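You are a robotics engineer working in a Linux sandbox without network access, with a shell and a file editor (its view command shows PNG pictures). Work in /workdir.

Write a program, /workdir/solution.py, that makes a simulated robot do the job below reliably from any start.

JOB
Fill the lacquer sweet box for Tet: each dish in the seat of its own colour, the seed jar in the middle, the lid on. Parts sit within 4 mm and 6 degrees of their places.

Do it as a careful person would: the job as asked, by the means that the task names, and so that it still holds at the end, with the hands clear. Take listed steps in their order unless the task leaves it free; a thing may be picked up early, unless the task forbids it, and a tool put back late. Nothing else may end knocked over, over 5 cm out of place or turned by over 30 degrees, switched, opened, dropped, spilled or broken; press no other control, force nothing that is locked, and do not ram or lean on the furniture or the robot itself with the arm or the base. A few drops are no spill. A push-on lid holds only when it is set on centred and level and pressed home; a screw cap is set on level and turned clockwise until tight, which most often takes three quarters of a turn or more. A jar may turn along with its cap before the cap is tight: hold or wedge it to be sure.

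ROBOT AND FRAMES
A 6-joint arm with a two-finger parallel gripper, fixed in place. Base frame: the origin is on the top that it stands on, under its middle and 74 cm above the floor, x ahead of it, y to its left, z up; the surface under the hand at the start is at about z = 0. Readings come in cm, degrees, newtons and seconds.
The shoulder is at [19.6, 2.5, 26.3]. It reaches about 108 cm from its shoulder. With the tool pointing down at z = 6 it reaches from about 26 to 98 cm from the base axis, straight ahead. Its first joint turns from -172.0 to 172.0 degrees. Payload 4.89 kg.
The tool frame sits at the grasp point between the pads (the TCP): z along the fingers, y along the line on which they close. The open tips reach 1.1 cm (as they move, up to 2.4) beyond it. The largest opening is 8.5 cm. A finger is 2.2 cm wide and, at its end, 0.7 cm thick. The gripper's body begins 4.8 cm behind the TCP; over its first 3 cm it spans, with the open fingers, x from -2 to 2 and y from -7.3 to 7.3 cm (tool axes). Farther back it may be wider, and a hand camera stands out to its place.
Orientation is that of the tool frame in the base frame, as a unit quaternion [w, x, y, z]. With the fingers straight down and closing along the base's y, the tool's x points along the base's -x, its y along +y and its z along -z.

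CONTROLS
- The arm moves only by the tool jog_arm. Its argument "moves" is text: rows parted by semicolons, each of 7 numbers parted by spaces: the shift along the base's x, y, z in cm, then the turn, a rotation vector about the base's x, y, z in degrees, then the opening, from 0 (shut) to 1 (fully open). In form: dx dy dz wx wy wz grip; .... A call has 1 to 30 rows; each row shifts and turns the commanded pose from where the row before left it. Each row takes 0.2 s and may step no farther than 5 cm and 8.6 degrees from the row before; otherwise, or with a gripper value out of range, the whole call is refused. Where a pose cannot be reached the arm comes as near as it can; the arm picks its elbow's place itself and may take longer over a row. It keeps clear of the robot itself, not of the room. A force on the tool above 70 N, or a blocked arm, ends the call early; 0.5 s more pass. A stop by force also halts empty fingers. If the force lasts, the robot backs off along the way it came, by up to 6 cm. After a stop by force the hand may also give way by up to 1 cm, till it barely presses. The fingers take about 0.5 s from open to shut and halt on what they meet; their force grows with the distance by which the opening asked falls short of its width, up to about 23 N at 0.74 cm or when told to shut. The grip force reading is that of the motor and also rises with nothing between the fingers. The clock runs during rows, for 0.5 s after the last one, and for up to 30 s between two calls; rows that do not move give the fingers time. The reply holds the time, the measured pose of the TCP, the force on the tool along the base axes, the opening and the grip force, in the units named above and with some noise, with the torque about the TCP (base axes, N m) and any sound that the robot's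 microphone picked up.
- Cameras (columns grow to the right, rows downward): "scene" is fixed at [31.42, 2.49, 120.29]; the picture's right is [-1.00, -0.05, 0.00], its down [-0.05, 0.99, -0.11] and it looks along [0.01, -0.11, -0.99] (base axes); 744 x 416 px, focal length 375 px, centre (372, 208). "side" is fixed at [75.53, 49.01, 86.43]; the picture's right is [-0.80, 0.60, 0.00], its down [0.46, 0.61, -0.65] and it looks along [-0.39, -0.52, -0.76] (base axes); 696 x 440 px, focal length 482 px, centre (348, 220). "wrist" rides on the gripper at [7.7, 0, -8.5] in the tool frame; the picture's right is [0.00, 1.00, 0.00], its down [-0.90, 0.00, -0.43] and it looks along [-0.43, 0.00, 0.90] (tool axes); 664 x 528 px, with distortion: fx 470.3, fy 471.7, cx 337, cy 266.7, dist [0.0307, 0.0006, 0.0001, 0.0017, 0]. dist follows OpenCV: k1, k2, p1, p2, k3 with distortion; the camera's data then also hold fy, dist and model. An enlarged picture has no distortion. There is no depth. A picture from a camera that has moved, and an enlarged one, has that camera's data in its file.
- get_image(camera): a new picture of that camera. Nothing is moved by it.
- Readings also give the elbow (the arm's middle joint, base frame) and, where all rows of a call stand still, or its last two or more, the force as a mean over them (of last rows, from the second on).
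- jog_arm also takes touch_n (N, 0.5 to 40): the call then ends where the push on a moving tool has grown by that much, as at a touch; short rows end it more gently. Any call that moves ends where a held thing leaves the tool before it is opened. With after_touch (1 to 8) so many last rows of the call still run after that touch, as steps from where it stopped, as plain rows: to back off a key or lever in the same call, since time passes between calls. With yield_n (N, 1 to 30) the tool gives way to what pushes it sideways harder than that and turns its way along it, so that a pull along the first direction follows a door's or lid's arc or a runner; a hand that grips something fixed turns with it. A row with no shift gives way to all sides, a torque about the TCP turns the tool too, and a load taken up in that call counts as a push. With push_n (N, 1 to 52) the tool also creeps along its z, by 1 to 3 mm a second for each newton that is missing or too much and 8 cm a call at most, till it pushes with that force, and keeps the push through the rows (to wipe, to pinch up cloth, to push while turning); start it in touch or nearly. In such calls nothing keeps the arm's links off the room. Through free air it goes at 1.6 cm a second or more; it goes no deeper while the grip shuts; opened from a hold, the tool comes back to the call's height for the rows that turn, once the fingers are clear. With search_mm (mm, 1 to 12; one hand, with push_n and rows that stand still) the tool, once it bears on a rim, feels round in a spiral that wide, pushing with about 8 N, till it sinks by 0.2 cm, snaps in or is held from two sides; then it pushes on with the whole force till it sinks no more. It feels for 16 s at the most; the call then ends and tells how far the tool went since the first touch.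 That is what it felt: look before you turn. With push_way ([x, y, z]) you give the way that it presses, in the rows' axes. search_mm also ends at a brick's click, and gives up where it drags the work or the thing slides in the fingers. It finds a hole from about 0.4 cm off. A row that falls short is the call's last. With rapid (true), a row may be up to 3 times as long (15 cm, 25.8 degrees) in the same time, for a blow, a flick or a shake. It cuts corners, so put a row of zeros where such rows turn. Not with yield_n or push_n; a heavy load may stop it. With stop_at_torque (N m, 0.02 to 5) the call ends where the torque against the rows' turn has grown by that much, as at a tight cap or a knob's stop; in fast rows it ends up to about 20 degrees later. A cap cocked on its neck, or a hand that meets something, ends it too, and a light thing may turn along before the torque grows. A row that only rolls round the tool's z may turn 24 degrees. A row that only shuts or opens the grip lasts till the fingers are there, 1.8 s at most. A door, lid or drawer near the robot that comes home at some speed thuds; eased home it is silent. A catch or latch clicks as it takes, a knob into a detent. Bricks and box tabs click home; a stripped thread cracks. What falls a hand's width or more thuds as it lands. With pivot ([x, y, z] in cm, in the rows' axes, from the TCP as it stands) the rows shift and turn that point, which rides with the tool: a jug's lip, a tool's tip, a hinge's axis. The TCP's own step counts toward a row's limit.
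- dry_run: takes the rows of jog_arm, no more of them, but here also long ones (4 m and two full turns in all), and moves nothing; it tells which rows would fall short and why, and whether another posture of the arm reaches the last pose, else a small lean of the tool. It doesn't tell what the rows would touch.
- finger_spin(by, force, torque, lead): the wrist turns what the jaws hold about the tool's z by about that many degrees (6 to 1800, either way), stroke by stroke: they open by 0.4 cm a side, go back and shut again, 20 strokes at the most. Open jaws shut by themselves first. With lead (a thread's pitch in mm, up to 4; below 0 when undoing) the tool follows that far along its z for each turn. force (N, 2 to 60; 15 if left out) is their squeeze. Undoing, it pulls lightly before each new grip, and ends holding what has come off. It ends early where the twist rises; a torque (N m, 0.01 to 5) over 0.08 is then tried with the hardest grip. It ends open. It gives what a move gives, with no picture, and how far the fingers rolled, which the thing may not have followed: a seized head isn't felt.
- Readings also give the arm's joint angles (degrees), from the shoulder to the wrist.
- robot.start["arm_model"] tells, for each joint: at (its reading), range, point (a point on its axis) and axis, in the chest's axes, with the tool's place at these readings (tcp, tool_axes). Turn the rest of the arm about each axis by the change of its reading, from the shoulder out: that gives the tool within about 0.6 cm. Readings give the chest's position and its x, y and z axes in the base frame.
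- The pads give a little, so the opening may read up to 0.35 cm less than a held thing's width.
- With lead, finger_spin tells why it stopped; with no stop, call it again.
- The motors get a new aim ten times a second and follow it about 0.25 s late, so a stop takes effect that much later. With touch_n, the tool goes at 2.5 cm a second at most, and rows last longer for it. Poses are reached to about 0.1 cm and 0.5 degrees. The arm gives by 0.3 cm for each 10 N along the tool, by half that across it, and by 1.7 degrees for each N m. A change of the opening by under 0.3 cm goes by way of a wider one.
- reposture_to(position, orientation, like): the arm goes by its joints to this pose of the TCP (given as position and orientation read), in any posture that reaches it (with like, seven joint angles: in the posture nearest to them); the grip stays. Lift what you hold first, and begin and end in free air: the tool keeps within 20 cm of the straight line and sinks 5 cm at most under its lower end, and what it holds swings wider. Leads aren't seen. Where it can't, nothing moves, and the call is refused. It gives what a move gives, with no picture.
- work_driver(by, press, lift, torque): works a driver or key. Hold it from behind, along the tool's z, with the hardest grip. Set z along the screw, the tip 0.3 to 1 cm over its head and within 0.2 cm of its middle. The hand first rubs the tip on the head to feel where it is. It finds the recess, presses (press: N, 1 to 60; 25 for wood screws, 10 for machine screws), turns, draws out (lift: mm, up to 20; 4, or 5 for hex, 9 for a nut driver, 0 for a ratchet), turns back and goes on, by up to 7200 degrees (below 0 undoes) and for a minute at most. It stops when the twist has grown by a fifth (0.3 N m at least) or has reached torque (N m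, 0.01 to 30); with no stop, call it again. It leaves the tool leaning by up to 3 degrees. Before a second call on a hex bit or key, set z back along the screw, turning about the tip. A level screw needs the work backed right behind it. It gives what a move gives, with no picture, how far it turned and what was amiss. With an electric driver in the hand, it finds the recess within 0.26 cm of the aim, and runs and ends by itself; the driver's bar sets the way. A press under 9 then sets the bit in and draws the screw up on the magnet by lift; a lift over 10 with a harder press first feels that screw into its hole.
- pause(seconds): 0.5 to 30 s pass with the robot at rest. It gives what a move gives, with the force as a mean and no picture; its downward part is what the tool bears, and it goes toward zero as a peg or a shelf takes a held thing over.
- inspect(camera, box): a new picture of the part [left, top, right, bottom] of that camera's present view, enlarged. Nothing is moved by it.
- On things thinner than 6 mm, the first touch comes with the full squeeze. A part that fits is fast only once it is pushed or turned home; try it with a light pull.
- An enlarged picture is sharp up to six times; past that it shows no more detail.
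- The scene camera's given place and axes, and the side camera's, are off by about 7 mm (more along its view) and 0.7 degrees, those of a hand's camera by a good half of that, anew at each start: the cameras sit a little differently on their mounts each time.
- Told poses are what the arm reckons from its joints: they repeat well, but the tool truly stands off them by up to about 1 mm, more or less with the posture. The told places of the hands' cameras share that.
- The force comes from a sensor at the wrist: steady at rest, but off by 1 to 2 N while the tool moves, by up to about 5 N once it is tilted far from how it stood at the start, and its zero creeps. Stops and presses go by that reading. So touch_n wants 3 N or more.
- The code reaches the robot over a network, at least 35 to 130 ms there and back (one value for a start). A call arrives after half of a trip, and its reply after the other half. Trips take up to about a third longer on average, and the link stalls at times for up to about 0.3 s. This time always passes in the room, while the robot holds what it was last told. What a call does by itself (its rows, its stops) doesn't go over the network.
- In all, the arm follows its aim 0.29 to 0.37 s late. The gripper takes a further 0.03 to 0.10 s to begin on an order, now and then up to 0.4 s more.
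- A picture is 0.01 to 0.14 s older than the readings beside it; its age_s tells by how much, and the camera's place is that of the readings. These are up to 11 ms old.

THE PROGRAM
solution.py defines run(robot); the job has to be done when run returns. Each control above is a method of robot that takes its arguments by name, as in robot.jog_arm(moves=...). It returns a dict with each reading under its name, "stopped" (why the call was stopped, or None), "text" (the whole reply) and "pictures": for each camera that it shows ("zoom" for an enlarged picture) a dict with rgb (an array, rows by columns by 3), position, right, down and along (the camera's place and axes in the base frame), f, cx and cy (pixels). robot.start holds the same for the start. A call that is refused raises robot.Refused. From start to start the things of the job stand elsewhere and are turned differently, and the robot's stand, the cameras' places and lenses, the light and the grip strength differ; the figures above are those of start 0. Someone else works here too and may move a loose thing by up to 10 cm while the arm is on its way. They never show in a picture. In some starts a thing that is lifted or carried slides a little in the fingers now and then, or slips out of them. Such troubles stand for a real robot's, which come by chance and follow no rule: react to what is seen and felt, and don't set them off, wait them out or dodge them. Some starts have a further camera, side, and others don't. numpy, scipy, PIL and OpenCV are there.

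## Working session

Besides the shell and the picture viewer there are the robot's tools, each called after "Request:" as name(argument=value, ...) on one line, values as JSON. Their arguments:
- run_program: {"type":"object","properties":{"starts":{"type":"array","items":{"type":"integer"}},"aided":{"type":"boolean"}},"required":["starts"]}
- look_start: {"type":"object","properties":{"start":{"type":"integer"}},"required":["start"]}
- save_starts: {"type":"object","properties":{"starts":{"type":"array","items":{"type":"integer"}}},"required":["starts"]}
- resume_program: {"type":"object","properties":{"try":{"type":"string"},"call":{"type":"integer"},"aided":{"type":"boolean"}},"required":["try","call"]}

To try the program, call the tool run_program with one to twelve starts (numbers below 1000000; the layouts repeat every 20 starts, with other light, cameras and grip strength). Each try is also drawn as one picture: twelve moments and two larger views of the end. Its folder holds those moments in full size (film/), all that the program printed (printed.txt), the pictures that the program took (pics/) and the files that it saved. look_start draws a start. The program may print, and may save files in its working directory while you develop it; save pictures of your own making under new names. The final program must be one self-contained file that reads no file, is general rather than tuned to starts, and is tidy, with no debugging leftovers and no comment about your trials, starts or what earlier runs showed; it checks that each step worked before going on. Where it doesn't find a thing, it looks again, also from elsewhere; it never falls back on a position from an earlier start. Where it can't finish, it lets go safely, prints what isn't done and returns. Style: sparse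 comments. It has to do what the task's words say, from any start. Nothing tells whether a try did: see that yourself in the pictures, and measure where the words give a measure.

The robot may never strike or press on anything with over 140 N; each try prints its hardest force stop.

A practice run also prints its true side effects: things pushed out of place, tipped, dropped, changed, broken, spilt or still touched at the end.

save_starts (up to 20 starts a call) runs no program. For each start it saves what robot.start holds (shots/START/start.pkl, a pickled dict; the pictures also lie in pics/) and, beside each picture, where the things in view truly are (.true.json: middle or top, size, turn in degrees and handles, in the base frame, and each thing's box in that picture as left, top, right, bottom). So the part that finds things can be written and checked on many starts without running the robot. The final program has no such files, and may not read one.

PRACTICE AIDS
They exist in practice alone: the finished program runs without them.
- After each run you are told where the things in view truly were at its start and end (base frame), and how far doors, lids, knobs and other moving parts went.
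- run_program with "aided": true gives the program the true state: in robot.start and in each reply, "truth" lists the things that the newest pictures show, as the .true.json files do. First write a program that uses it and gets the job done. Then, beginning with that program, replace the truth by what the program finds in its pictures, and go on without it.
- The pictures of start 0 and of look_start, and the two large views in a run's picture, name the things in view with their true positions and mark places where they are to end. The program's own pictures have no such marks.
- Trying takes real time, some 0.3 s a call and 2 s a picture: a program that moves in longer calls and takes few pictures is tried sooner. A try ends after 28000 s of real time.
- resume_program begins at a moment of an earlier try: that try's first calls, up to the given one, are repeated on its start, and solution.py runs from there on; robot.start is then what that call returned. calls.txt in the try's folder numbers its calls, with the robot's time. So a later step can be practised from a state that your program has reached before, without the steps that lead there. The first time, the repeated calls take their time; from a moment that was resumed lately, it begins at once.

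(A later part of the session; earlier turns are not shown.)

```bash
cd /workdir && ls && cat src/a_geometry.py && cat src/b_vision.py
```

```text
cal0.pkl
data8.py
dev.py
dev0.py
devfit.py
devlog.py
exp1.py
exp2.py
exp3.py
exp4.py
exp5.py
exp6.py
f1.py
f2.py
f3.py
ik.py
mont.py
pics
runs
shots
show.py
solution.py
src
start0
t1.py
t2.py
t3.py
t4.py
t5.py
t6.py
t7.py
tile.py
"""Fill the lacquer sweet box: six dishes by colour, the seed jar, the lid. Lengths in cm."""
import itertools
from dataclasses import dataclass, field

import cv2
import numpy as np
from scipy.optimize import least_squares, linear_sum_assignment
from scipy.spatial.transform import Rotation

# ---------------------------------------------------------------- poses

UP = np.array([0.0, 0.0, 1.0])
FINGERS_DOWN = np.diag([-1.0, 1.0, -1.0])


def turn(vector):
    return Rotation.from_rotvec(vector, degrees=True).as_matrix()


def turn_vector(matrix):
    return Rotation.from_matrix(matrix).as_rotvec(degrees=True)


def pose(place=(0, 0, 0), axes=None):
    result = np.eye(4)
    result[:3, 3] = place
    if axes is not None:
        result[:3, :3] = axes
    return result


def upright(x, y, z, yaw):
    return pose((x, y, z), turn(yaw * UP))


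def step_pose(step):
    return pose(step[:3], turn(step[3:]))


def pose_step(matrix):
    return np.r_[matrix[:3, 3], turn_vector(matrix[:3, :3])]


def inverse(matrix):
    return np.linalg.inv(matrix)


def apply(matrix, points):
    return np.asarray(points) @ matrix[:3, :3].T + matrix[:3, 3]


def shifted(matrix, shift):
    return pose(shift) @ matrix


def at_height(matrix, z):
    return shifted(matrix, (z - matrix[2, 3]) * UP)


def yaw_of(matrix):
    return np.degrees(np.arctan2(matrix[1, 0] - matrix[0, 1], matrix[0, 0] + matrix[1, 1]))


def tilt_of(matrix):
    return np.degrees(np.arccos(np.clip(matrix[2, 2], -1, 1)))


def wrap(angle, period=360):
    return (angle + period / 2) % period - period / 2


def apart(a, b):
    return float(np.linalg.norm(a[:2, 3] - b[:2, 3]))


def unit(vector):
    return vector / (np.linalg.norm(vector, axis=-1, keepdims=True) + 1e-12)


def heading(angle):
    return np.stack([np.cos(np.radians(angle)), np.sin(np.radians(angle))], -1)


def angle_of(vector):
    return np.degrees(np.arctan2(vector[1], vector[0]))


def lifted(points, z):
    points = np.asarray(points, float)
    return np.concatenate([points, np.full(points.shape[:-1] + (1,), z)], -1)


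# ---------------------------------------------------------------- the parts

FLOOR, WALL_TOP, RING_TOP = 1.6, 3.2, 2.4
SEAT_RADIUS, DISH_WIDTH, DISH_HEIGHT, DISH_WALL = 6.25, 5.3, 3.6, 0.25
JAR_WIDTH, JAR_HEIGHT = 5.5, 5.6
LID_TOP, KNOB_TOP, KNOB_WIDTH = 6.58, 9.1, 2.8
BOARD = 0.8

ANY, BRIGHT = np.zeros(3), np.full(3, 0.58)
RED, YELLOW = np.array([0.82, -0.41, -0.41]), np.array([0.0, 0.71, -0.71])
GOLD = np.array([0.41, 0.41, -0.82])


def hexagon(apothem):
    return apothem / np.cos(np.pi / 6) * heading(np.arange(30, 390, 60))


def circle(radius, count=24):
    return radius * heading(np.arange(count) * 360 / count)


def sector(inner, outer, gap):
    near, far = (np.array([inner, outer]) * 0.5 - gap) / np.cos(np.pi / 6)
    return np.array([(inner, -near), (outer, -far), (outer, far), (inner, near)])


def dish_outline(inset=0.0):
    return sector(3.6 + inset, 8.9 - inset, 0.25 + inset) - (SEAT_RADIUS, 0)


def spun(points, angle):
    return np.asarray(points) @ turn(angle * UP)[:2, :2].T


def prism(outline, low, high):
    """Bounding planes (normal, offset) of a convex, anticlockwise outline."""
    along = unit(np.roll(outline, -1, 0) - outline)
    out = np.c_[along[:, 1], -along[:, 0]]
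    return np.vstack([np.c_[lifted(out, 0), (out * outline).sum(1)], [0, 0, 1, high], [0, 0, -1, -low]])


def placed(planes, matrix):
    normals = planes[:, :3] @ matrix[:3, :3].T
    return np.c_[normals, planes[:, 3] + normals @ matrix[:3, 3]]


class Shape:
    """Short pieces of a part's edges. A piece's colour tells what its inner side has more of.

    A piece counts when seen from the side of its face; a rounded one is the axis of a rounded rim."""

    def __init__(self, name, level, period, radius, top):
        self.name, self.level, self.period, self.radius, self.top = name, level, period, radius, top
        self.middle, self.half, self.out, self.colour, self.face = np.zeros((5, 0, 3))
        self.rounding = np.zeros(0)
        self.hollows, self.body = [], []

    def add(self, middle, half, out, colour, face=UP, rounding=0.0):
        for name, value in dict(middle=middle, half=half, out=out, colour=colour, face=face).items():
            setattr(self, name, np.vstack([getattr(self, name), np.broadcast_to(value, middle.shape)]))
        self.rounding = np.r_[self.rounding, [rounding] * len(middle)]

    def line(self, a, b, z, colour, length, face=(0, 1), rounding=0.0):
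        along = lifted(unit(b - a), 0)
        span = np.linalg.norm(b - a) - 0.5
        count = max(1, round(span / length))
        out = np.cross(along, UP)
        middle = lifted(a, z) + along * (0.25 + (np.arange(count)[:, None] + 0.5) * span / count)
        self.add(middle, along * span / count / 2, out, colour, face[0] * out + face[1] * UP, rounding)

    def loop(self, outline, *how):
        for a, b in zip(outline, np.roll(outline, -1, 0)):
            self.line(a, b, *how)

    def arc(self, centre, radius, angles, z, colour, length, face=(0, 1)):
        out = lifted(heading(angles), 0)
        self.add(lifted(centre, z) + radius * out, np.cross(UP, out) * length / 2, out, colour,
                 face[0] * out + face[1] * UP)


def make_box():
    box = Shape("box", RING_TOP, 60, 12.3, WALL_TOP)
    box.loop(hexagon(9.7), WALL_TOP, RED, 1.3)
    box.loop(hexagon(9.0), WALL_TOP, -RED, 1.3)
    box.loop(hexagon(3.5), RING_TOP, RED, 1.0)
    box.arc((0, 0), 2.81, np.arange(0, 360, 20), RING_TOP, -RED, 0.4)
    box.hollows.append(prism(hexagon(3.55), 0, RING_TOP - 0.06))
    divider = np.array([(4.1, -0.15), (10.0, -0.15), (10.0, 0.15), (4.1, 0.15)])
    for angle in range(0, 360, 60):
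        box.loop(spun(sector(4.1, 8.42, 0.74), angle), FLOOR + 0.04, BRIGHT, 1.3)
        corners = spun(divider, angle + 30)
        box.line(corners[0], corners[1], RING_TOP, GOLD, 1.4)
        box.line(corners[2], corners[3], RING_TOP, GOLD, 1.4)
        box.hollows += [prism(corners, 0, RING_TOP - 0.06),
                        prism(spun(sector(8.95, 9.7, 0), angle), 0, WALL_TOP - 0.06)]
    box.body = [prism(hexagon(9.8), 0, WALL_TOP)]
    box.trace = [hexagon(9.7), hexagon(9.0), hexagon(3.5), circle(2.8)]
    box.trace += [spun(sector(3.8, 8.7, 0.45), angle) for angle in range(0, 360, 60)]
    return box


def make_dish():
    dish = Shape("dish", DISH_HEIGHT, 360, 5.6, DISH_HEIGHT)
    rim = DISH_WALL / 2
    dish.loop(dish_outline(rim), DISH_HEIGHT - rim, ANY, 0.7, (-1, 0.17), rim)
    dish.loop(dish_outline(rim)[::-1], DISH_HEIGHT - rim, ANY, 0.7, (-1, 0.07), rim)
    dish.body = [prism(dish_outline(-0.08), 0, DISH_HEIGHT + 0.05)]
    dish.trace = [dish_outline(DISH_WALL / 2)]
    return dish


def make_jar():
    jar = Shape("jar", JAR_HEIGHT - 0.15, 0, 2.8, JAR_HEIGHT)
    jar.arc((0, 0), 2.75, np.arange(0, 360, 10), JAR_HEIGHT - 0.3, GOLD, 0.3, (0.7, 0.7))
    jar.arc((0, 0), 2.4, np.arange(5, 360, 10), JAR_HEIGHT, ANY, 0.3)
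    jar.body = [prism(circle(2.85, 12), 0, JAR_HEIGHT)]
    jar.trace = [circle(2.65)]
    return jar


def make_lid():
    lid = Shape("lid", LID_TOP, 60, 12.1, KNOB_TOP)
    lid.loop(hexagon(10.36), LID_TOP - 0.15, RED, 1.5)
    lid.arc((0, 0), 8.19, np.arange(0, 360, 7.5), LID_TOP, YELLOW, 0.6)
    lid.arc((0, 0), 7.95, np.arange(0, 360, 7.5), LID_TOP, -YELLOW, 0.6)
    corners = np.arange(30, 390, 60)
    for flower, petal in itertools.product(corners, corners):
        centre = 5.1 * heading(flower) + 0.94 * heading(petal)
        lid.arc(centre, 0.555, petal + np.array([-45, 0, 45]), LID_TOP, YELLOW, 0.12)
    lid.hollows = [prism(circle(1.55, 12), LID_TOP + 0.1, KNOB_TOP)]
    lid.body = [prism(hexagon(10.5), 0, LID_TOP)] + lid.hollows
    lid.trace = [hexagon(10.4), circle(8.07, 60)] + [circle(1.4) + 5.1 * heading(a) for a in corners]
    return lid


BOX, DISH, JAR, LID = make_box(), make_dish(), make_jar(), make_lid()


def tip_reach(opening):
    return float(np.interp(opening, [0, 3.4, 5.5, 6.8, 8.5], [2.41, 2.35, 2.02, 1.75, 1.13]))


def finger_bodies(opening):
    pad, tip = opening / 2 - 0.08, tip_reach(opening) + 0.1
    outline = np.array([(pad, -5), (8.5, -5), (pad + 2.0, tip - 2.2), (pad + 1.0, tip), (pad, tip)])
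    return [placed(prism(outline, -1.25, 1.25), pose(axes=np.array([[0, 0, s], [s, 0, 0], [0, 1, 0]])))
            for s in (1, -1)]


# ---------------------------------------------------------------- pictures

CAMERA_ON_TOOL = pose((7.68, 0, -8.42), turn((0, -25.47, 0)) @ turn(90 * UP))


class View:
    """A picture and its camera; mount corrects the camera's given place."""

    def __init__(self, picture, mount=np.eye(4), opening=None):
        self.rgb = cv2.GaussianBlur(picture["rgb"].astype(np.float32), (0, 0), 0.7)
        self.given = pose(picture["position"], Rotation.from_matrix(
            np.array([picture["right"], picture["down"], picture["along"]]).T).as_matrix())
        self.focal = np.array([picture["f"], picture.get("fy", picture["f"])])
        self.centre = np.array([picture["cx"], picture["cy"]]) - 0.5
        self.dist = picture.get("dist", np.zeros(5))
        self.camera = self.given @ mount
        self.hand, self.fingers = None, []
        if opening is not None:
            self.hand = self.given @ inverse(CAMERA_ON_TOOL)
            self.fingers = [placed(body, self.hand) for body in finger_bodies(opening)]

    @property
    def eye(self):
        return self.camera[:3, 3]

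    def project(self, points, camera=None):
        local = apply(inverse(self.camera if camera is None else camera), points)
        depth = np.maximum(local[..., 2], 1e-3)
        x, y = np.clip(local[..., 0] / depth, -3, 3), np.clip(local[..., 1] / depth, -3, 3)
        k1, k2, p1, p2, k3 = self.dist
        r = x * x + y * y
        grow = 1 + r * (k1 + r * (k2 + r * k3))
        bent = np.stack([x * grow + 2 * p1 * x * y + p2 * (r + 2 * x * x),
                         y * grow + 2 * p2 * x * y + p1 * (r + 2 * y * y)], -1)
        return bent * self.focal + self.centre

    def pixel_size(self, point):
        return float((point - self.eye) @ self.camera[:3, 2] / self.focal[0])

    def inside(self, pixels, margin=3):
        return ((pixels > margin) & (pixels < np.array(self.rgb.shape[1::-1]) - 1 - margin)).all(-1)

    def sees(self, points, bodies=()):
        seen = self.inside(self.project(points))
        for planes in [*self.fingers, *bodies]:
            room = planes[:, 3] - planes[:, :3] @ self.eye
            rate = (points - self.eye) @ planes[:, :3].T + 1e-9
            enter = np.where(rate < 0, room / rate, 0).max(-1)
            leave = np.where(rate > 0, room / rate, 1).min(-1)
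            seen &= enter >= np.minimum(leave, 1)
        return seen

    def sample(self, pixels):
        grid = pixels.reshape(-1, pixels.shape[-2], 2).astype(np.float32)
        colours = cv2.remap(self.rgb, grid, None, cv2.INTER_LINEAR, borderMode=cv2.BORDER_REPLICATE)
        return colours.reshape(pixels.shape[:-1] + (3,))

    def colours(self, points, bodies=()):
        points = points[self.sees(points, bodies)]
        return self.sample(self.project(points)) if len(points) else np.zeros((0, 3))


def search(view, shape, centre, half, base=BOARD / 2, count=6):
    """Poses of the shape's outline that best match the edge directions, seen from above."""
    size = max(0.15, shape.radius / 36, half / 260)
    level = base + shape.level
    ticks = np.arange(-half - shape.radius, half + shape.radius, size)
    grid = lifted(np.stack(np.meshgrid(centre[0] + ticks, centre[1] + ticks), -1), level)
    pixels = view.project(grid)
    pixel = max(view.pixel_size(lifted(centre, level)), 0.02)
    smooth = cv2.GaussianBlur(view.rgb, (0, 0), max(0.1, 0.4 * size / pixel))
    flat = np.sqrt(cv2.remap(smooth, pixels.astype(np.float32), None, cv2.INTER_LINEAR) + 8)
    valid = view.sees(grid) if view.fingers else view.inside(pixels)
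    valid = cv2.erode(valid.astype(np.uint8), np.ones((3, 3), np.uint8))[..., None]
    gx, gy = (cv2.Sobel(flat, cv2.CV_32F, *order) / 8 * valid for order in ((1, 0), (0, 1)))
    xx, yy, xy = (cv2.GaussianBlur(m.sum(-1), (0, 0), 0.9) for m in (gx * gx, gy * gy, gx * gy))
    energy = xx + yy + 0.06
    channels = [cv2.GaussianBlur(m / energy, (0, 0), 0.7) for m in (xx - yy, 2 * xy)]

    points, angles = [], []
    for outline in shape.trace:
        for a, b in zip(outline, np.roll(outline, -1, 0)):
            n = int(np.linalg.norm(b - a) / size * 2) + 1
            points += list(a + (b - a) * (np.arange(n)[:, None] + 0.5) / n)
            angles += [np.arctan2(b[0] - a[0], a[1] - b[1])] * n
    reach = int(shape.radius / size) + 2
    best, best_yaw = np.full(energy.shape, -1.0, np.float32), np.zeros(energy.shape)
    for yaw in np.arange(0, shape.period or 1, 4 if shape.period == 360 else 3):
        cells = np.round(spun(points, yaw) / size).astype(int) + reach
        doubled = 2 * (np.array(angles) + np.radians(yaw))
        score = 0
        for channel, weights in zip(channels, (np.cos(doubled), np.sin(doubled))):
            kernel = np.zeros((2 * reach + 1,) * 2, np.float32)
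            np.add.at(kernel, (cells[:, 1], cells[:, 0]), weights / len(weights))
            score = score + cv2.filter2D(channel, -1, kernel, borderType=cv2.BORDER_CONSTANT)
        best_yaw[score > best] = yaw
        best = np.maximum(best, score)
    best[np.linalg.norm(grid[..., :2] - centre[:2], axis=-1) > half] = -1
    found = []
    while len(found) < count and best.max() > 0.22:
        row, column = np.unravel_index(best.argmax(), best.shape)
        found.append((float(best.max()), upright(*grid[row, column, :2], base, best_yaw[row, column])))
        cv2.circle(best, (int(column), int(row)), int(0.35 * shape.radius / size), -1, -1)
    return found


from scipy.ndimage import median_filter
K = [.5, .2, 2.5, 1, 0, 0]
class Profiles:
    """Edge strength across each visible piece of a shape, and how the pieces move with its pose."""
    STEP = 0.25

    def __init__(self, view, shape, matrix, reach, bodies):
        axes = matrix[:3, :3]
        middle, half = apply(matrix, shape.middle), shape.half @ axes.T
        bodies = [*bodies, *(placed(planes, matrix) for planes in shape.hollows)]
        sight, out = unit(view.eye - middle), shape.out @ axes.T
        across = unit(np.cross(half, sight))
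        middle = middle + across * (np.sign((across * out).sum(1)) * shape.rounding)[:, None]
        facing = (sight * (shape.face @ axes.T)).sum(1)
        seen = (facing > 0.12) & view.sees(middle + half, bodies) & view.sees(middle - half, bodies)
        self.count, self.facing = int(seen.sum()), int((facing > 0.12).sum())
        if not self.count:
            return
        middle, half, local = middle[seen], half[seen], apply(inverse(matrix), middle[seen])
        along = view.project(middle[:, None] + half[:, None] * np.linspace(-1, 1, 9)[:, None])
        normal = unit(along[:, -1] - along[:, 0])[:, ::-1] * (1, -1)
        outward = view.project(middle + 0.01 * out[seen]) - along[:, 4]
        normal *= np.sign((outward * normal).sum(1))[:, None]
        self.slope = np.stack([((view.project(apply(matrix @ step_pose(step), local)) - along[:, 4])
                                * normal).sum(1) / 0.01 for step in 0.01 * np.eye(6)], 1)
        self.zero = int(np.ceil(reach / self.STEP))
        offsets = np.arange(-self.zero - 2, self.zero + 3) * self.STEP
        colours = view.sample(along[:, :, None] + normal[:, None, None] * offsets[:, None])
        colours = np.sqrt(colours.reshape(self.count, 9, -1, 3).mean(1) + 8)
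        change, colour = colours[:, :-4] - colours[:, 4:], shape.colour[seen]
        self.strength = np.where(colour.any(1)[:, None], np.maximum((change * colour[:, None]).sum(-1), 0),
                                 np.linalg.norm(change, axis=-1))
        if K[5]: self.strength = np.maximum(self.strength - K[5] * median_filter(self.strength, (1, 41), mode="nearest"), 0)
        if K[0]:
            # a highlight on a rounded rim has the true contour just outside it
            far = int(K[1] / view.pixel_size(middle[0]) / self.STEP)
            near = int(K[2] / self.STEP)
            if far > near:
                padded = np.pad(self.strength, ((0, 0), (0, far)))
                beyond = np.max([padded[:, k:k + self.strength.shape[1]] for k in range(near, far + 1)], 0)
                rounded = shape.rounding[seen][:, None] > 0
                if K[3]: rounded = rounded & ((shape.out[seen] * shape.middle[seen]).sum(1) > 0)[:, None]
                self.strength = self.strength / (1 + rounded * (beyond / K[0]) ** 2)

    def score(self, steps, blur):
        merit = (np.sqrt(self.strength + 0.1) if not K[4] else 2 * self.strength / (self.strength + K[4])).astype(np.float32)
        merit = cv2.GaussianBlur(merit, (2 * int(3 * blur / self.STEP) + 1, 1), blur / self.STEP)
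        index = np.round(steps @ self.slope.T / self.STEP).astype(int) + self.zero
        valid = (index >= 0) & (index < merit.shape[1])
        values = merit[np.arange(self.count), np.clip(index, 0, merit.shape[1] - 1)]
        return np.where(valid, values, merit.min(1)).sum(1)

    def peaks(self):
        """Offset and weight of the strongest edge near each piece."""
        s = self.strength
        offsets = (np.arange(1, s.shape[1] - 1) - self.zero) * self.STEP
        is_peak = (s[:, 1:-1] > s[:, :-2]) & (s[:, 1:-1] >= s[:, 2:])
        merit = np.where(is_peak, s[:, 1:-1] * np.exp(-offsets ** 2 / 4), 0)
        rows, best = np.arange(self.count), merit.argmax(1)
        a, b, c = s[rows, best], s[rows, best + 1], s[rows, best + 2]
        offset = offsets[best] + self.STEP * np.clip(0.5 * (a - c) / np.minimum(a - 2 * b + c, -1e-6), -1, 1)
        weight = np.where(merit[rows, best] > 0.12, b * b / (b * b + 0.15), 0)
        return offset, weight


@dataclass
class Fit:
    pose: np.ndarray
    support: float = 0.0    # share of the visible edge pieces that lie on an edge in the picture
    seen: float = 0.0       # share of the pieces that are in view


def fit(views, shape, start, spread, bodies=(), carriers=None):
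    """Fit a shape's edges to pictures. spread: how far (cm, degrees; own axes) it may be from start.

    With carriers, start and the result are relative to these frames, one for each view."""
    spread = np.asarray(spread, float) + 1e-6
    carriers = carriers or [np.eye(4)] * len(views)
    random = np.random.default_rng(0)
    matrix = start

    def profiles(reach):
        every = (Profiles(view, shape, carrier @ matrix, reach, bodies) for view, carrier in zip(views, carriers))
        return [p for p in every if p.count]

    for scale in (1.0, 0.4):
        measured = profiles(0)
        if not measured:
            return Fit(start)
        width = max(np.percentile(np.linalg.norm(p.slope * spread * scale, axis=1), 80) for p in measured)
        measured = profiles(min(2.5 * width + 2, 70))
        gone = pose_step(inverse(start) @ matrix)
        weight = 0.004 * sum(p.count for p in measured)
        mean, cover = np.zeros(6), np.diag((spread * scale) ** 2)
        for blur in np.geomspace(max(min(width / 5, 2.5), 0.5), 0.5, 8):
            steps = np.vstack([mean, mean + random.standard_normal((700, 6)) @ np.linalg.cholesky(cover).T])
            score = sum(p.score(steps, blur) for p in measured) - weight * (((gone + steps) / spread) ** 2).sum(1)
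            elite = steps[np.argsort(-score)[:35]]
            mean, cover = elite[:8].mean(0), 1.3 * np.cov(elite.T) + np.diag((0.01 * spread) ** 2)
        matrix = matrix @ step_pose(mean)

    for _ in range(3):
        measured = profiles(2.5)
        if not measured:
            return Fit(start)
        slope = np.vstack([p.slope for p in measured])
        offset, weight = np.hstack([p.peaks() for p in measured])
        gone, step = pose_step(inverse(start) @ matrix), np.zeros(6)
        for _ in range(6):
            trust = weight / (1 + ((offset - slope @ step) / 0.5) ** 2)
            step = np.linalg.solve(slope.T * trust @ slope + np.diag(spread ** -2),
                                   slope.T * trust @ offset - gone / spread ** 2)
        matrix = matrix @ step_pose(step)
    good = weight * (np.abs(offset - slope @ step) < 1.0)
    return Fit(matrix, float(good.mean()), len(good) / sum(p.facing for p in measured))
```

```bash
cd /workdir && cat src/c_arm.py && cat devlog.py && cat dev.py && cat data8.py && cat t3.py t4.py
```

```text
# ---------------------------------------------------------------- the arm

FULL_OPENING = 8.5
WRIST_LENGTH = 24.2
ROLL_LIMIT = 168


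def tool_pose(place, yaw, lean=(0, 0, 0)):
    """A positive lean about y takes the wrist away from the camera's side."""
    return pose(place, turn(yaw * UP) @ turn(lean) @ FINGERS_DOWN)


def tool_angles(tool):
    axes = tool[:3, :3] @ FINGERS_DOWN
    yaw = yaw_of(axes)
    return yaw, turn_vector(turn(-yaw * UP) @ axes)


def wrist_of(tool):
    return tool[:3, 3] - WRIST_LENGTH * tool[:3, 2]


class Arm:
    """Moves the tool. Poses are in the frame in which the wrist camera's place is given."""

    def __init__(self, robot):
        self.robot, start = robot, robot.start
        model = start["arm_model"]
        self.axis = np.array(model["point"][0][:2])
        out = np.array(model["point"][-1][:2]) - self.axis
        self.sidestep = float(out @ heading(model["at"][0] + 90))
        self.offset = np.zeros(3)
        self.read(start)
        self.aim = self.pose.copy()
        self.grip = min(self.opening / FULL_OPENING, 1.0)

    def read(self, reply):
        w, x, y, z = reply["orientation"]
        self.pose = pose(np.array(reply["position"]) + self.offset, Rotation.from_quat([x, y, z, w]).as_matrix())
        self.opening = reply["opening"]
        self.force = np.array(reply.get("mean force", reply["force"]))
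        self.stopped = reply["stopped"]

    def register(self, hand):
        change = hand[:3, 3] - self.pose[:3, 3]
        if np.linalg.norm(change) < 0.6:
            self.offset += change
            self.aim, self.pose = shifted(self.aim, change), hand.copy()

    def polar(self, place):
        out = place[:2] - self.axis
        return np.linalg.norm(out), angle_of(out)

    def bearing(self, place):
        """Angle of the first joint when the wrist is over this place."""
        radius, angle = self.polar(place)
        return angle - np.degrees(np.arcsin(np.clip(self.sidestep / radius, -1, 1)))

    def roll(self, tool):
        return wrap(tool_angles(tool)[0] - self.bearing(wrist_of(tool)))

    def within(self, tool, nearest, farthest=np.inf):
        """The pose, shifted so that the wrist keeps within these distances from the first joint."""
        radius, angle = self.polar(wrist_of(tool))
        return shifted(tool, lifted((np.clip(radius, nearest, farthest) - radius) * heading(angle), 0))

    def path(self, a, b):
        """Poses from a to b, round the base, turning the way that the last joint allows."""
        ends = []
        for end in (a, b):
            yaw, lean = tool_angles(end)
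            ends.append([*self.polar(end[:3, 3]), end[2, 3], yaw, self.polar(wrist_of(end))[0], *lean])
        first, change = np.array(ends[0]), np.subtract(ends[1], ends[0])
        change[1] = wrap(change[1])
        twist = change[1] + self.roll(b) - self.roll(a)
        change[3] = twist + wrap(change[3] - twist)
        bulge = min(0.002 * abs(change[3]) * np.linalg.norm(first[5:] + change[5:] / 2), 8)

        def at(share):
            radius, angle, z, yaw, wrist, *lean = first + share * change
            tool = tool_pose(lifted(self.axis + radius * heading(angle), z), yaw, lean)
            return self.within(tool, min(wrist + bulge * np.sin(np.pi * share), 38))
        return at

    def waypoints(self, a, b, speed):
        at = self.path(a, b)
        rows = self.rows(a, [at(share) for share in np.arange(1, 25) / 24])
        need = 24 * max(np.linalg.norm(rows[:, :3], axis=1).max() / 4.7,
                        np.linalg.norm(rows[:, 3:], axis=1).max() / 8.2) / speed
        if need < 0.4:
            return [b]
        ramp = min(2, int(need))
        pace = np.minimum(np.arange(1, int(need) + ramp + 3), ramp + 1).astype(float)
        pace = np.minimum(pace, pace[::-1])
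        return [at(share) for share in np.cumsum(pace) / pace.sum()]

    @staticmethod
    def rows(start, poses):
        return np.array([np.r_[b[:3, 3] - a[:3, 3], turn_vector(b[:3, :3] @ a[:3, :3].T)]
                         for a, b in zip([start, *poses], poses)])

    def text(self, poses):
        return ";".join(" ".join(f"{v:.4f}" for v in (*row, self.grip)) for row in self.rows(self.aim, poses))

    def jog(self, poses, **options):
        """Run through the poses; False if the arm was stopped or fell short."""
        for part in np.array_split(np.array(poses), -(-len(poses) // 30)):
            self.read(self.robot.jog_arm(moves=self.text(part), **options))
            miss = pose_step(inverse(part[-1]) @ self.pose)
            if self.stopped or np.linalg.norm(miss[:3]) > 0.7 or np.linalg.norm(miss[3:]) > 3:
                self.aim = self.pose.copy()
                return False
            self.aim = part[-1]
        return True

    def go(self, *targets, speed=1.0, opening=None, **options):
        if opening is not None:
            self.grip = min(opening / FULL_OPENING, 1.0)
        poses = [p for a, b in zip([self.aim, *targets], targets) for p in self.waypoints(a, b, speed)]
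        return self.jog(poses + ([] if options else [poses[-1]]), **options)

    def set_opening(self, opening):
        self.grip = min(opening / FULL_OPENING, 1.0)
        self.jog([self.aim] * 3)

    def samples(self, targets):
        poses = []
        for a, b in zip(targets, targets[1:]):
            count = 1 if apart(a, b) < 8 and abs(self.roll(a) - self.roll(b)) < 30 else 6
            poses += map(self.path(a, b), np.arange(1, count + 1) / count)
        return poses

    def reaches(self, *targets):
        if any(abs(self.roll(target)) > ROLL_LIMIT for target in targets):
            return False
        try:
            reply = self.robot.dry_run(moves=self.text(self.samples([self.aim, *targets])))
        except self.robot.Refused:
            return False
        return "every row is in reach" in reply["text"]

    def gaze(self, point, place, yaw):
        """A pose near place from which the wrist camera has the point in view, clear of the fingers."""
        sight = turn((0, -19, 0)) @ UP
        bearing = self.bearing(place)
        tool = tool_pose(place, bearing + np.clip(wrap(yaw - bearing), -140, 140))
        for _ in range(6):
            tool = self.within(tool, 31, 72)
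            wanted = unit(point - (tool @ CAMERA_ON_TOOL)[:3, 3])
            tool[:3, :3] = turn(np.degrees(np.cross(tool[:3, :3] @ sight, wanted))) @ tool[:3, :3]
        return self.within(tool, 31, 72)

class Logged:
    def __init__(self, robot):
        self._r, self.start, self.Refused, self.log = robot, robot.start, robot.Refused, [("start", {}, robot.start)]
        self.truth = {t["name"]: t for t in robot.start.get("truth", [])}
    def __getattr__(self, name):
        def call(**kw):
            r = getattr(self._r, name)(**kw)
            self.log.append((name, kw, r))
            self.truth.update({t["name"]: t for t in r.get("truth", [])})
            if name == "jog_arm":
                extra = [l for l in r["text"].split("\n") if l.split(":")[0] not in ("time","position","orientation","force","torque","opening","gripper_force","joint angles","elbow","chest position","chest axes","mean force","joints allow a turn about the tool's z of")]
                if extra: print("   [%d] t=%s" % (len(self.log)-1, r["time"]), r["position"], r["force"], r["opening"], " | ".join(e[:170] for e in extra))
            return r
        return call

_run = run
def run(robot):
    import pickle, time
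    np.set_printoptions(precision=2, suppress=True, linewidth=200)
    logged = Logged(robot)
    t0 = time.time()
    try:
        _run(logged)
    finally:
        print("real %.0f s cpu %.0f s" % (time.time() - t0, time.process_time()))
        pickle.dump(logged.log, open("log.pkl", "wb"))
import pickle, json, glob, time, sys
exec(''.join(open(f).read() for f in sorted(glob.glob('/workdir/src/[a-c]_*.py'))))
np.set_printoptions(precision=2,suppress=True,linewidth=200)
def truth_pose(t):
    c=t['centre'];z=c[2]-t['size'][2]/2
    return upright(c[0],c[1],z,t['yaw']-90)
def shape_of(n): return DISH if 'dish' in n else BOX if 'sweet box' in n else JAR if 'jar' in n else LID if 'lid' in n else None
def draw(im,view,shape,m,col=(255,255,0)):
    for a,b,f in zip(apply(m,shape.middle-shape.half*.6),apply(m,shape.middle+shape.half*.6),shape.face@m[:3,:3].T):
        if (view.eye-a)@f>0: cv2.line(im,*[tuple(np.round(view.project(q)*16).astype(int).tolist()) for q in (a,b)],col,1,cv2.LINE_AA,4)
def bgr(view): return np.ascontiguousarray(np.clip(view.rgb,0,255).astype(np.uint8)[:,:,::-1])
def start(s):
    d=pickle.load(open(f'/workdir/shots/{s}/start.pkl','rb'));T={}
    for f in glob.glob(f'/workdir/shots/{s}/pics/*.true.json'):
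        for t in json.load(open(f))['things']: T[t['name']]=t
    return d,T
def loadlog(path):
    log=pickle.load(open(glob.glob(f'/workdir/runs/{path}/log.pkl')[0],'rb'));out=[];op=8.5;T={}
    for i,(n,kw,r) in enumerate(log):
        op=r.get('opening',op);T={**T,**{t['name']:t for t in r.get('truth',[])}}
        for cam,p in r.get('pictures',{}).items(): out.append(dict(i=i,cam=cam,pic=p,opening=op,truth=T,fresh=[t['name'] for t in r.get('truth',[])]))
    return log,out
def tile(ims,cols,path='/workdir/pics/t.png',sc=1):
    ims=[cv2.resize(im,None,fx=sc,fy=sc,interpolation=cv2.INTER_AREA) if sc!=1 else im for im in ims]
    h=max(i.shape[0] for i in ims);w=max(i.shape[1] for i in ims)
    ims=[np.pad(i,((0,h-i.shape[0]),(0,w-i.shape[1]),(0,0))) for i in ims]
    while len(ims)%cols: ims.append(ims[0]*0)
    cv2.imwrite(path,np.vstack([np.hstack(ims[i:i+cols]) for i in range(0,len(ims),cols)]))
def label(im,t): cv2.putText(im,str(t),(4,16),0,.55,(0,255,255),1,cv2.LINE_AA);return im
from dev import *
def calibrate(views, poses):
    points = BOX.middle[::4]
    seen = [view.sees(apply(p, points)) for view, p in zip(views, poses)]
    def misses(v):
        box = upright(v[0], v[1], 0, v[2])
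        return np.concatenate([(view.project(apply(box, points[s]), view.given @ step_pose(v[3:]))
                                - view.project(apply(p, points[s]))).ravel() / 5 for view, p, s in zip(views, poses, seen)] + [v[3:] * 0.3])
    r = least_squares(misses, [*poses[0][:2, 3], yaw_of(poses[0]), 0, 0, 0, 0, 0, 0])
    return upright(*r.x[:2], 0, r.x[2]), step_pose(r.x[3:]), np.sqrt(np.mean(r.fun**2))*5
def load8(s):
    log,P=loadlog('008_start%d'%s)
    P=[p for p in P if p['i']>0]
    T=P[0]['truth'];tb=truth_pose(T['lacquer sweet box'])
    views=[View(p['pic'],np.eye(4),p['opening']) for p in P[:3]]
    fits=[fit([v],BOX,tb,(.6,.6,.6,1,1,2)) for v in views]
    box,mount,res=calibrate(views,[f.pose for f in fits])
    print(s,'box err',pose_step(inverse(tb)@box),'mount',pose_step(mount),'res %.2f'%res,[round(f.support,2) for f in fits])
    names=[n for n in T if any(k in n for k in ('dish','jar','lid','sweet box'))]
    out=dict(box=box,mount=mount,views=[View(p['pic'],mount,p['opening']) for p in P[:3]],tb=tb,obs=[],full={})
    cam=None
    for p in P[3:]:
        if p['cam'] in('scene','side'): cam=p['cam'];k=0;out['full'][cam]=p['pic'];continue
        if p['cam']=='zoom':
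            out['obs'].append(dict(kind=cam,name=names[k],pic=p['pic'],truth=p['truth'],opening=None));k+=1
        else:
            v=View(p['pic'],mount,p['opening'])
            near=p['opening']<8
            if not near:
                name=[n for n in names if 'sweet box' not in n][len([o for o in out['obs'] if o['kind']=='gaze'])]
            out['obs'].append(dict(kind='near' if near else 'gaze',name=name,pic=p['pic'],truth=p['truth'],opening=p['opening']))
    return out
if __name__=='__main__':
    for s in (1,5,7,9,14,15,17,24):
        o=load8(s);o['views']=None
        pickle.dump(o,open(f'/workdir/pics/d{s}.pkl','wb'))
from dev import *
from data8 import *
names=['red','yellow','green','blue','pink','white']
def wall_points(view,m):
    o=dish_outline();pts=[]
    for a,b in zip(o,np.roll(o,-1,0)):
        n=int(np.linalg.norm(b-a)/.5);out=np.cross(lifted(unit(b-a),0),UP)
        row=a+(b-a)*np.linspace(.12,.88,n)[:,None]
        if unit(view.eye-apply(m,lifted((a+b)/2,2)))@m[:3,:3]@out>.12:
            for z in (1.2,1.9,2.6,3.1): pts+=list(lifted(row,z))
        pts+=list(lifted(row,3.58)-out*.12)
    return apply(m,np.array(pts))
rows=[]
for s in (1,5,7,9,14,15,17,24):
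    o=load8(s);box=o['box'];box=upright(*box[:3,3],yaw_of(box)+round(wrap(yaw_of(o['tb'])-yaw_of(box))/60)*60)
    g=np.array([(x,y,FLOOR) for x in np.linspace(5,7.6,6) for y in np.linspace(-1.2,1.2,5)])
    seats=np.array([np.median(np.vstack([v.colours(apply(box@upright(0,0,0,a),g),[placed(h,box) for h in BOX.hollows]) for v in o['views']]),0) for a in range(0,360,60)])
    print(seats.round().astype(int).tolist())
    for ob in o['obs']:
        if ob['kind'] in('gaze','near') and 'dish' in ob['name']:
            v=View(ob['pic'],o['mount'],ob['opening']);t=truth_pose(ob['truth'][ob['name']])
            f=fit([v],DISH,t,(.3,.3,.3,5,5,2))
            c=v.colours(wall_points(v,f.pose))
            rows.append((s,ob['kind'],names.index(ob['name'].split()[0]),c,seats,f.support))
pickle.dump(rows,open('pics/col.pkl','wb'))
from dev import *
rows=pickle.load(open('/workdir/pics/col.pkl','rb'))
COLOURS = dict(red=(150, 28, 25), yellow=(200, 160, 25), green=(36, 105, 42), blue=(36, 66, 155), pink=(200, 88, 128), white=(200, 200, 200))
def chroma(rgb):
    return rgb / (np.sum(rgb, -1, keepdims=True) + 1)
def likeness(samples,sig,eps,w):
    pale, warm = (g.ravel()[:, None] for g in np.meshgrid(np.linspace(0, 0.75, 10), np.linspace(0, 0.85, 7) ** w))
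    paints = np.array(list(COLOURS.values()))[:, None]
    shades = chroma((paints * (1 - pale) + 200 * pale) * (1 - warm) + warm * np.array([165, 115, 60]))
    gap = np.linalg.norm(chroma(samples)[:, None, None] - shades, axis=-1)
    l=np.log(np.exp(-(gap / sig) ** 2 / 2).mean(-1) + eps).mean(0)
    return l-l.max()
for sig,eps,w in ((.02,.003,2),(.025,.003,2),(.02,.01,2),(.015,.003,2),(.02,.003,3)):
  m=[];pm=[]
  for s in (1,5,7,9,14,15,17,24):
    L=np.zeros((6,6))
    for s2,k,i,c,seats,sup in rows:
        if s2!=s: continue
        l=likeness(c,sig,eps,w); m.append((l[i]-np.delete(l,i).max(),s,k,list(COLOURS)[i],list(COLOURS)[np.argmax(np.where(np.arange(6)==i,-99,l))]))
        if k=='gaze': L[i]=l; S=seats
    pm.append(min(L[i,i]+L[j,j]-L[i,j]-L[j,i] for i in range(6) for j in range(i)))
    L=np.array([likeness(x[None],sig,eps,w) for x in S]); pm.append(min(L[i,i]+L[j,j]-L[i,j]-L[j,i] for i in range(6) for j in range(i)))
  print(sig,eps,w,[(round(float(a[0]),2),*a[1:]) for a in sorted(m)[:7]],'\n pair dishes',np.array(pm[::2]),'seats',np.array(pm[1::2]))
```

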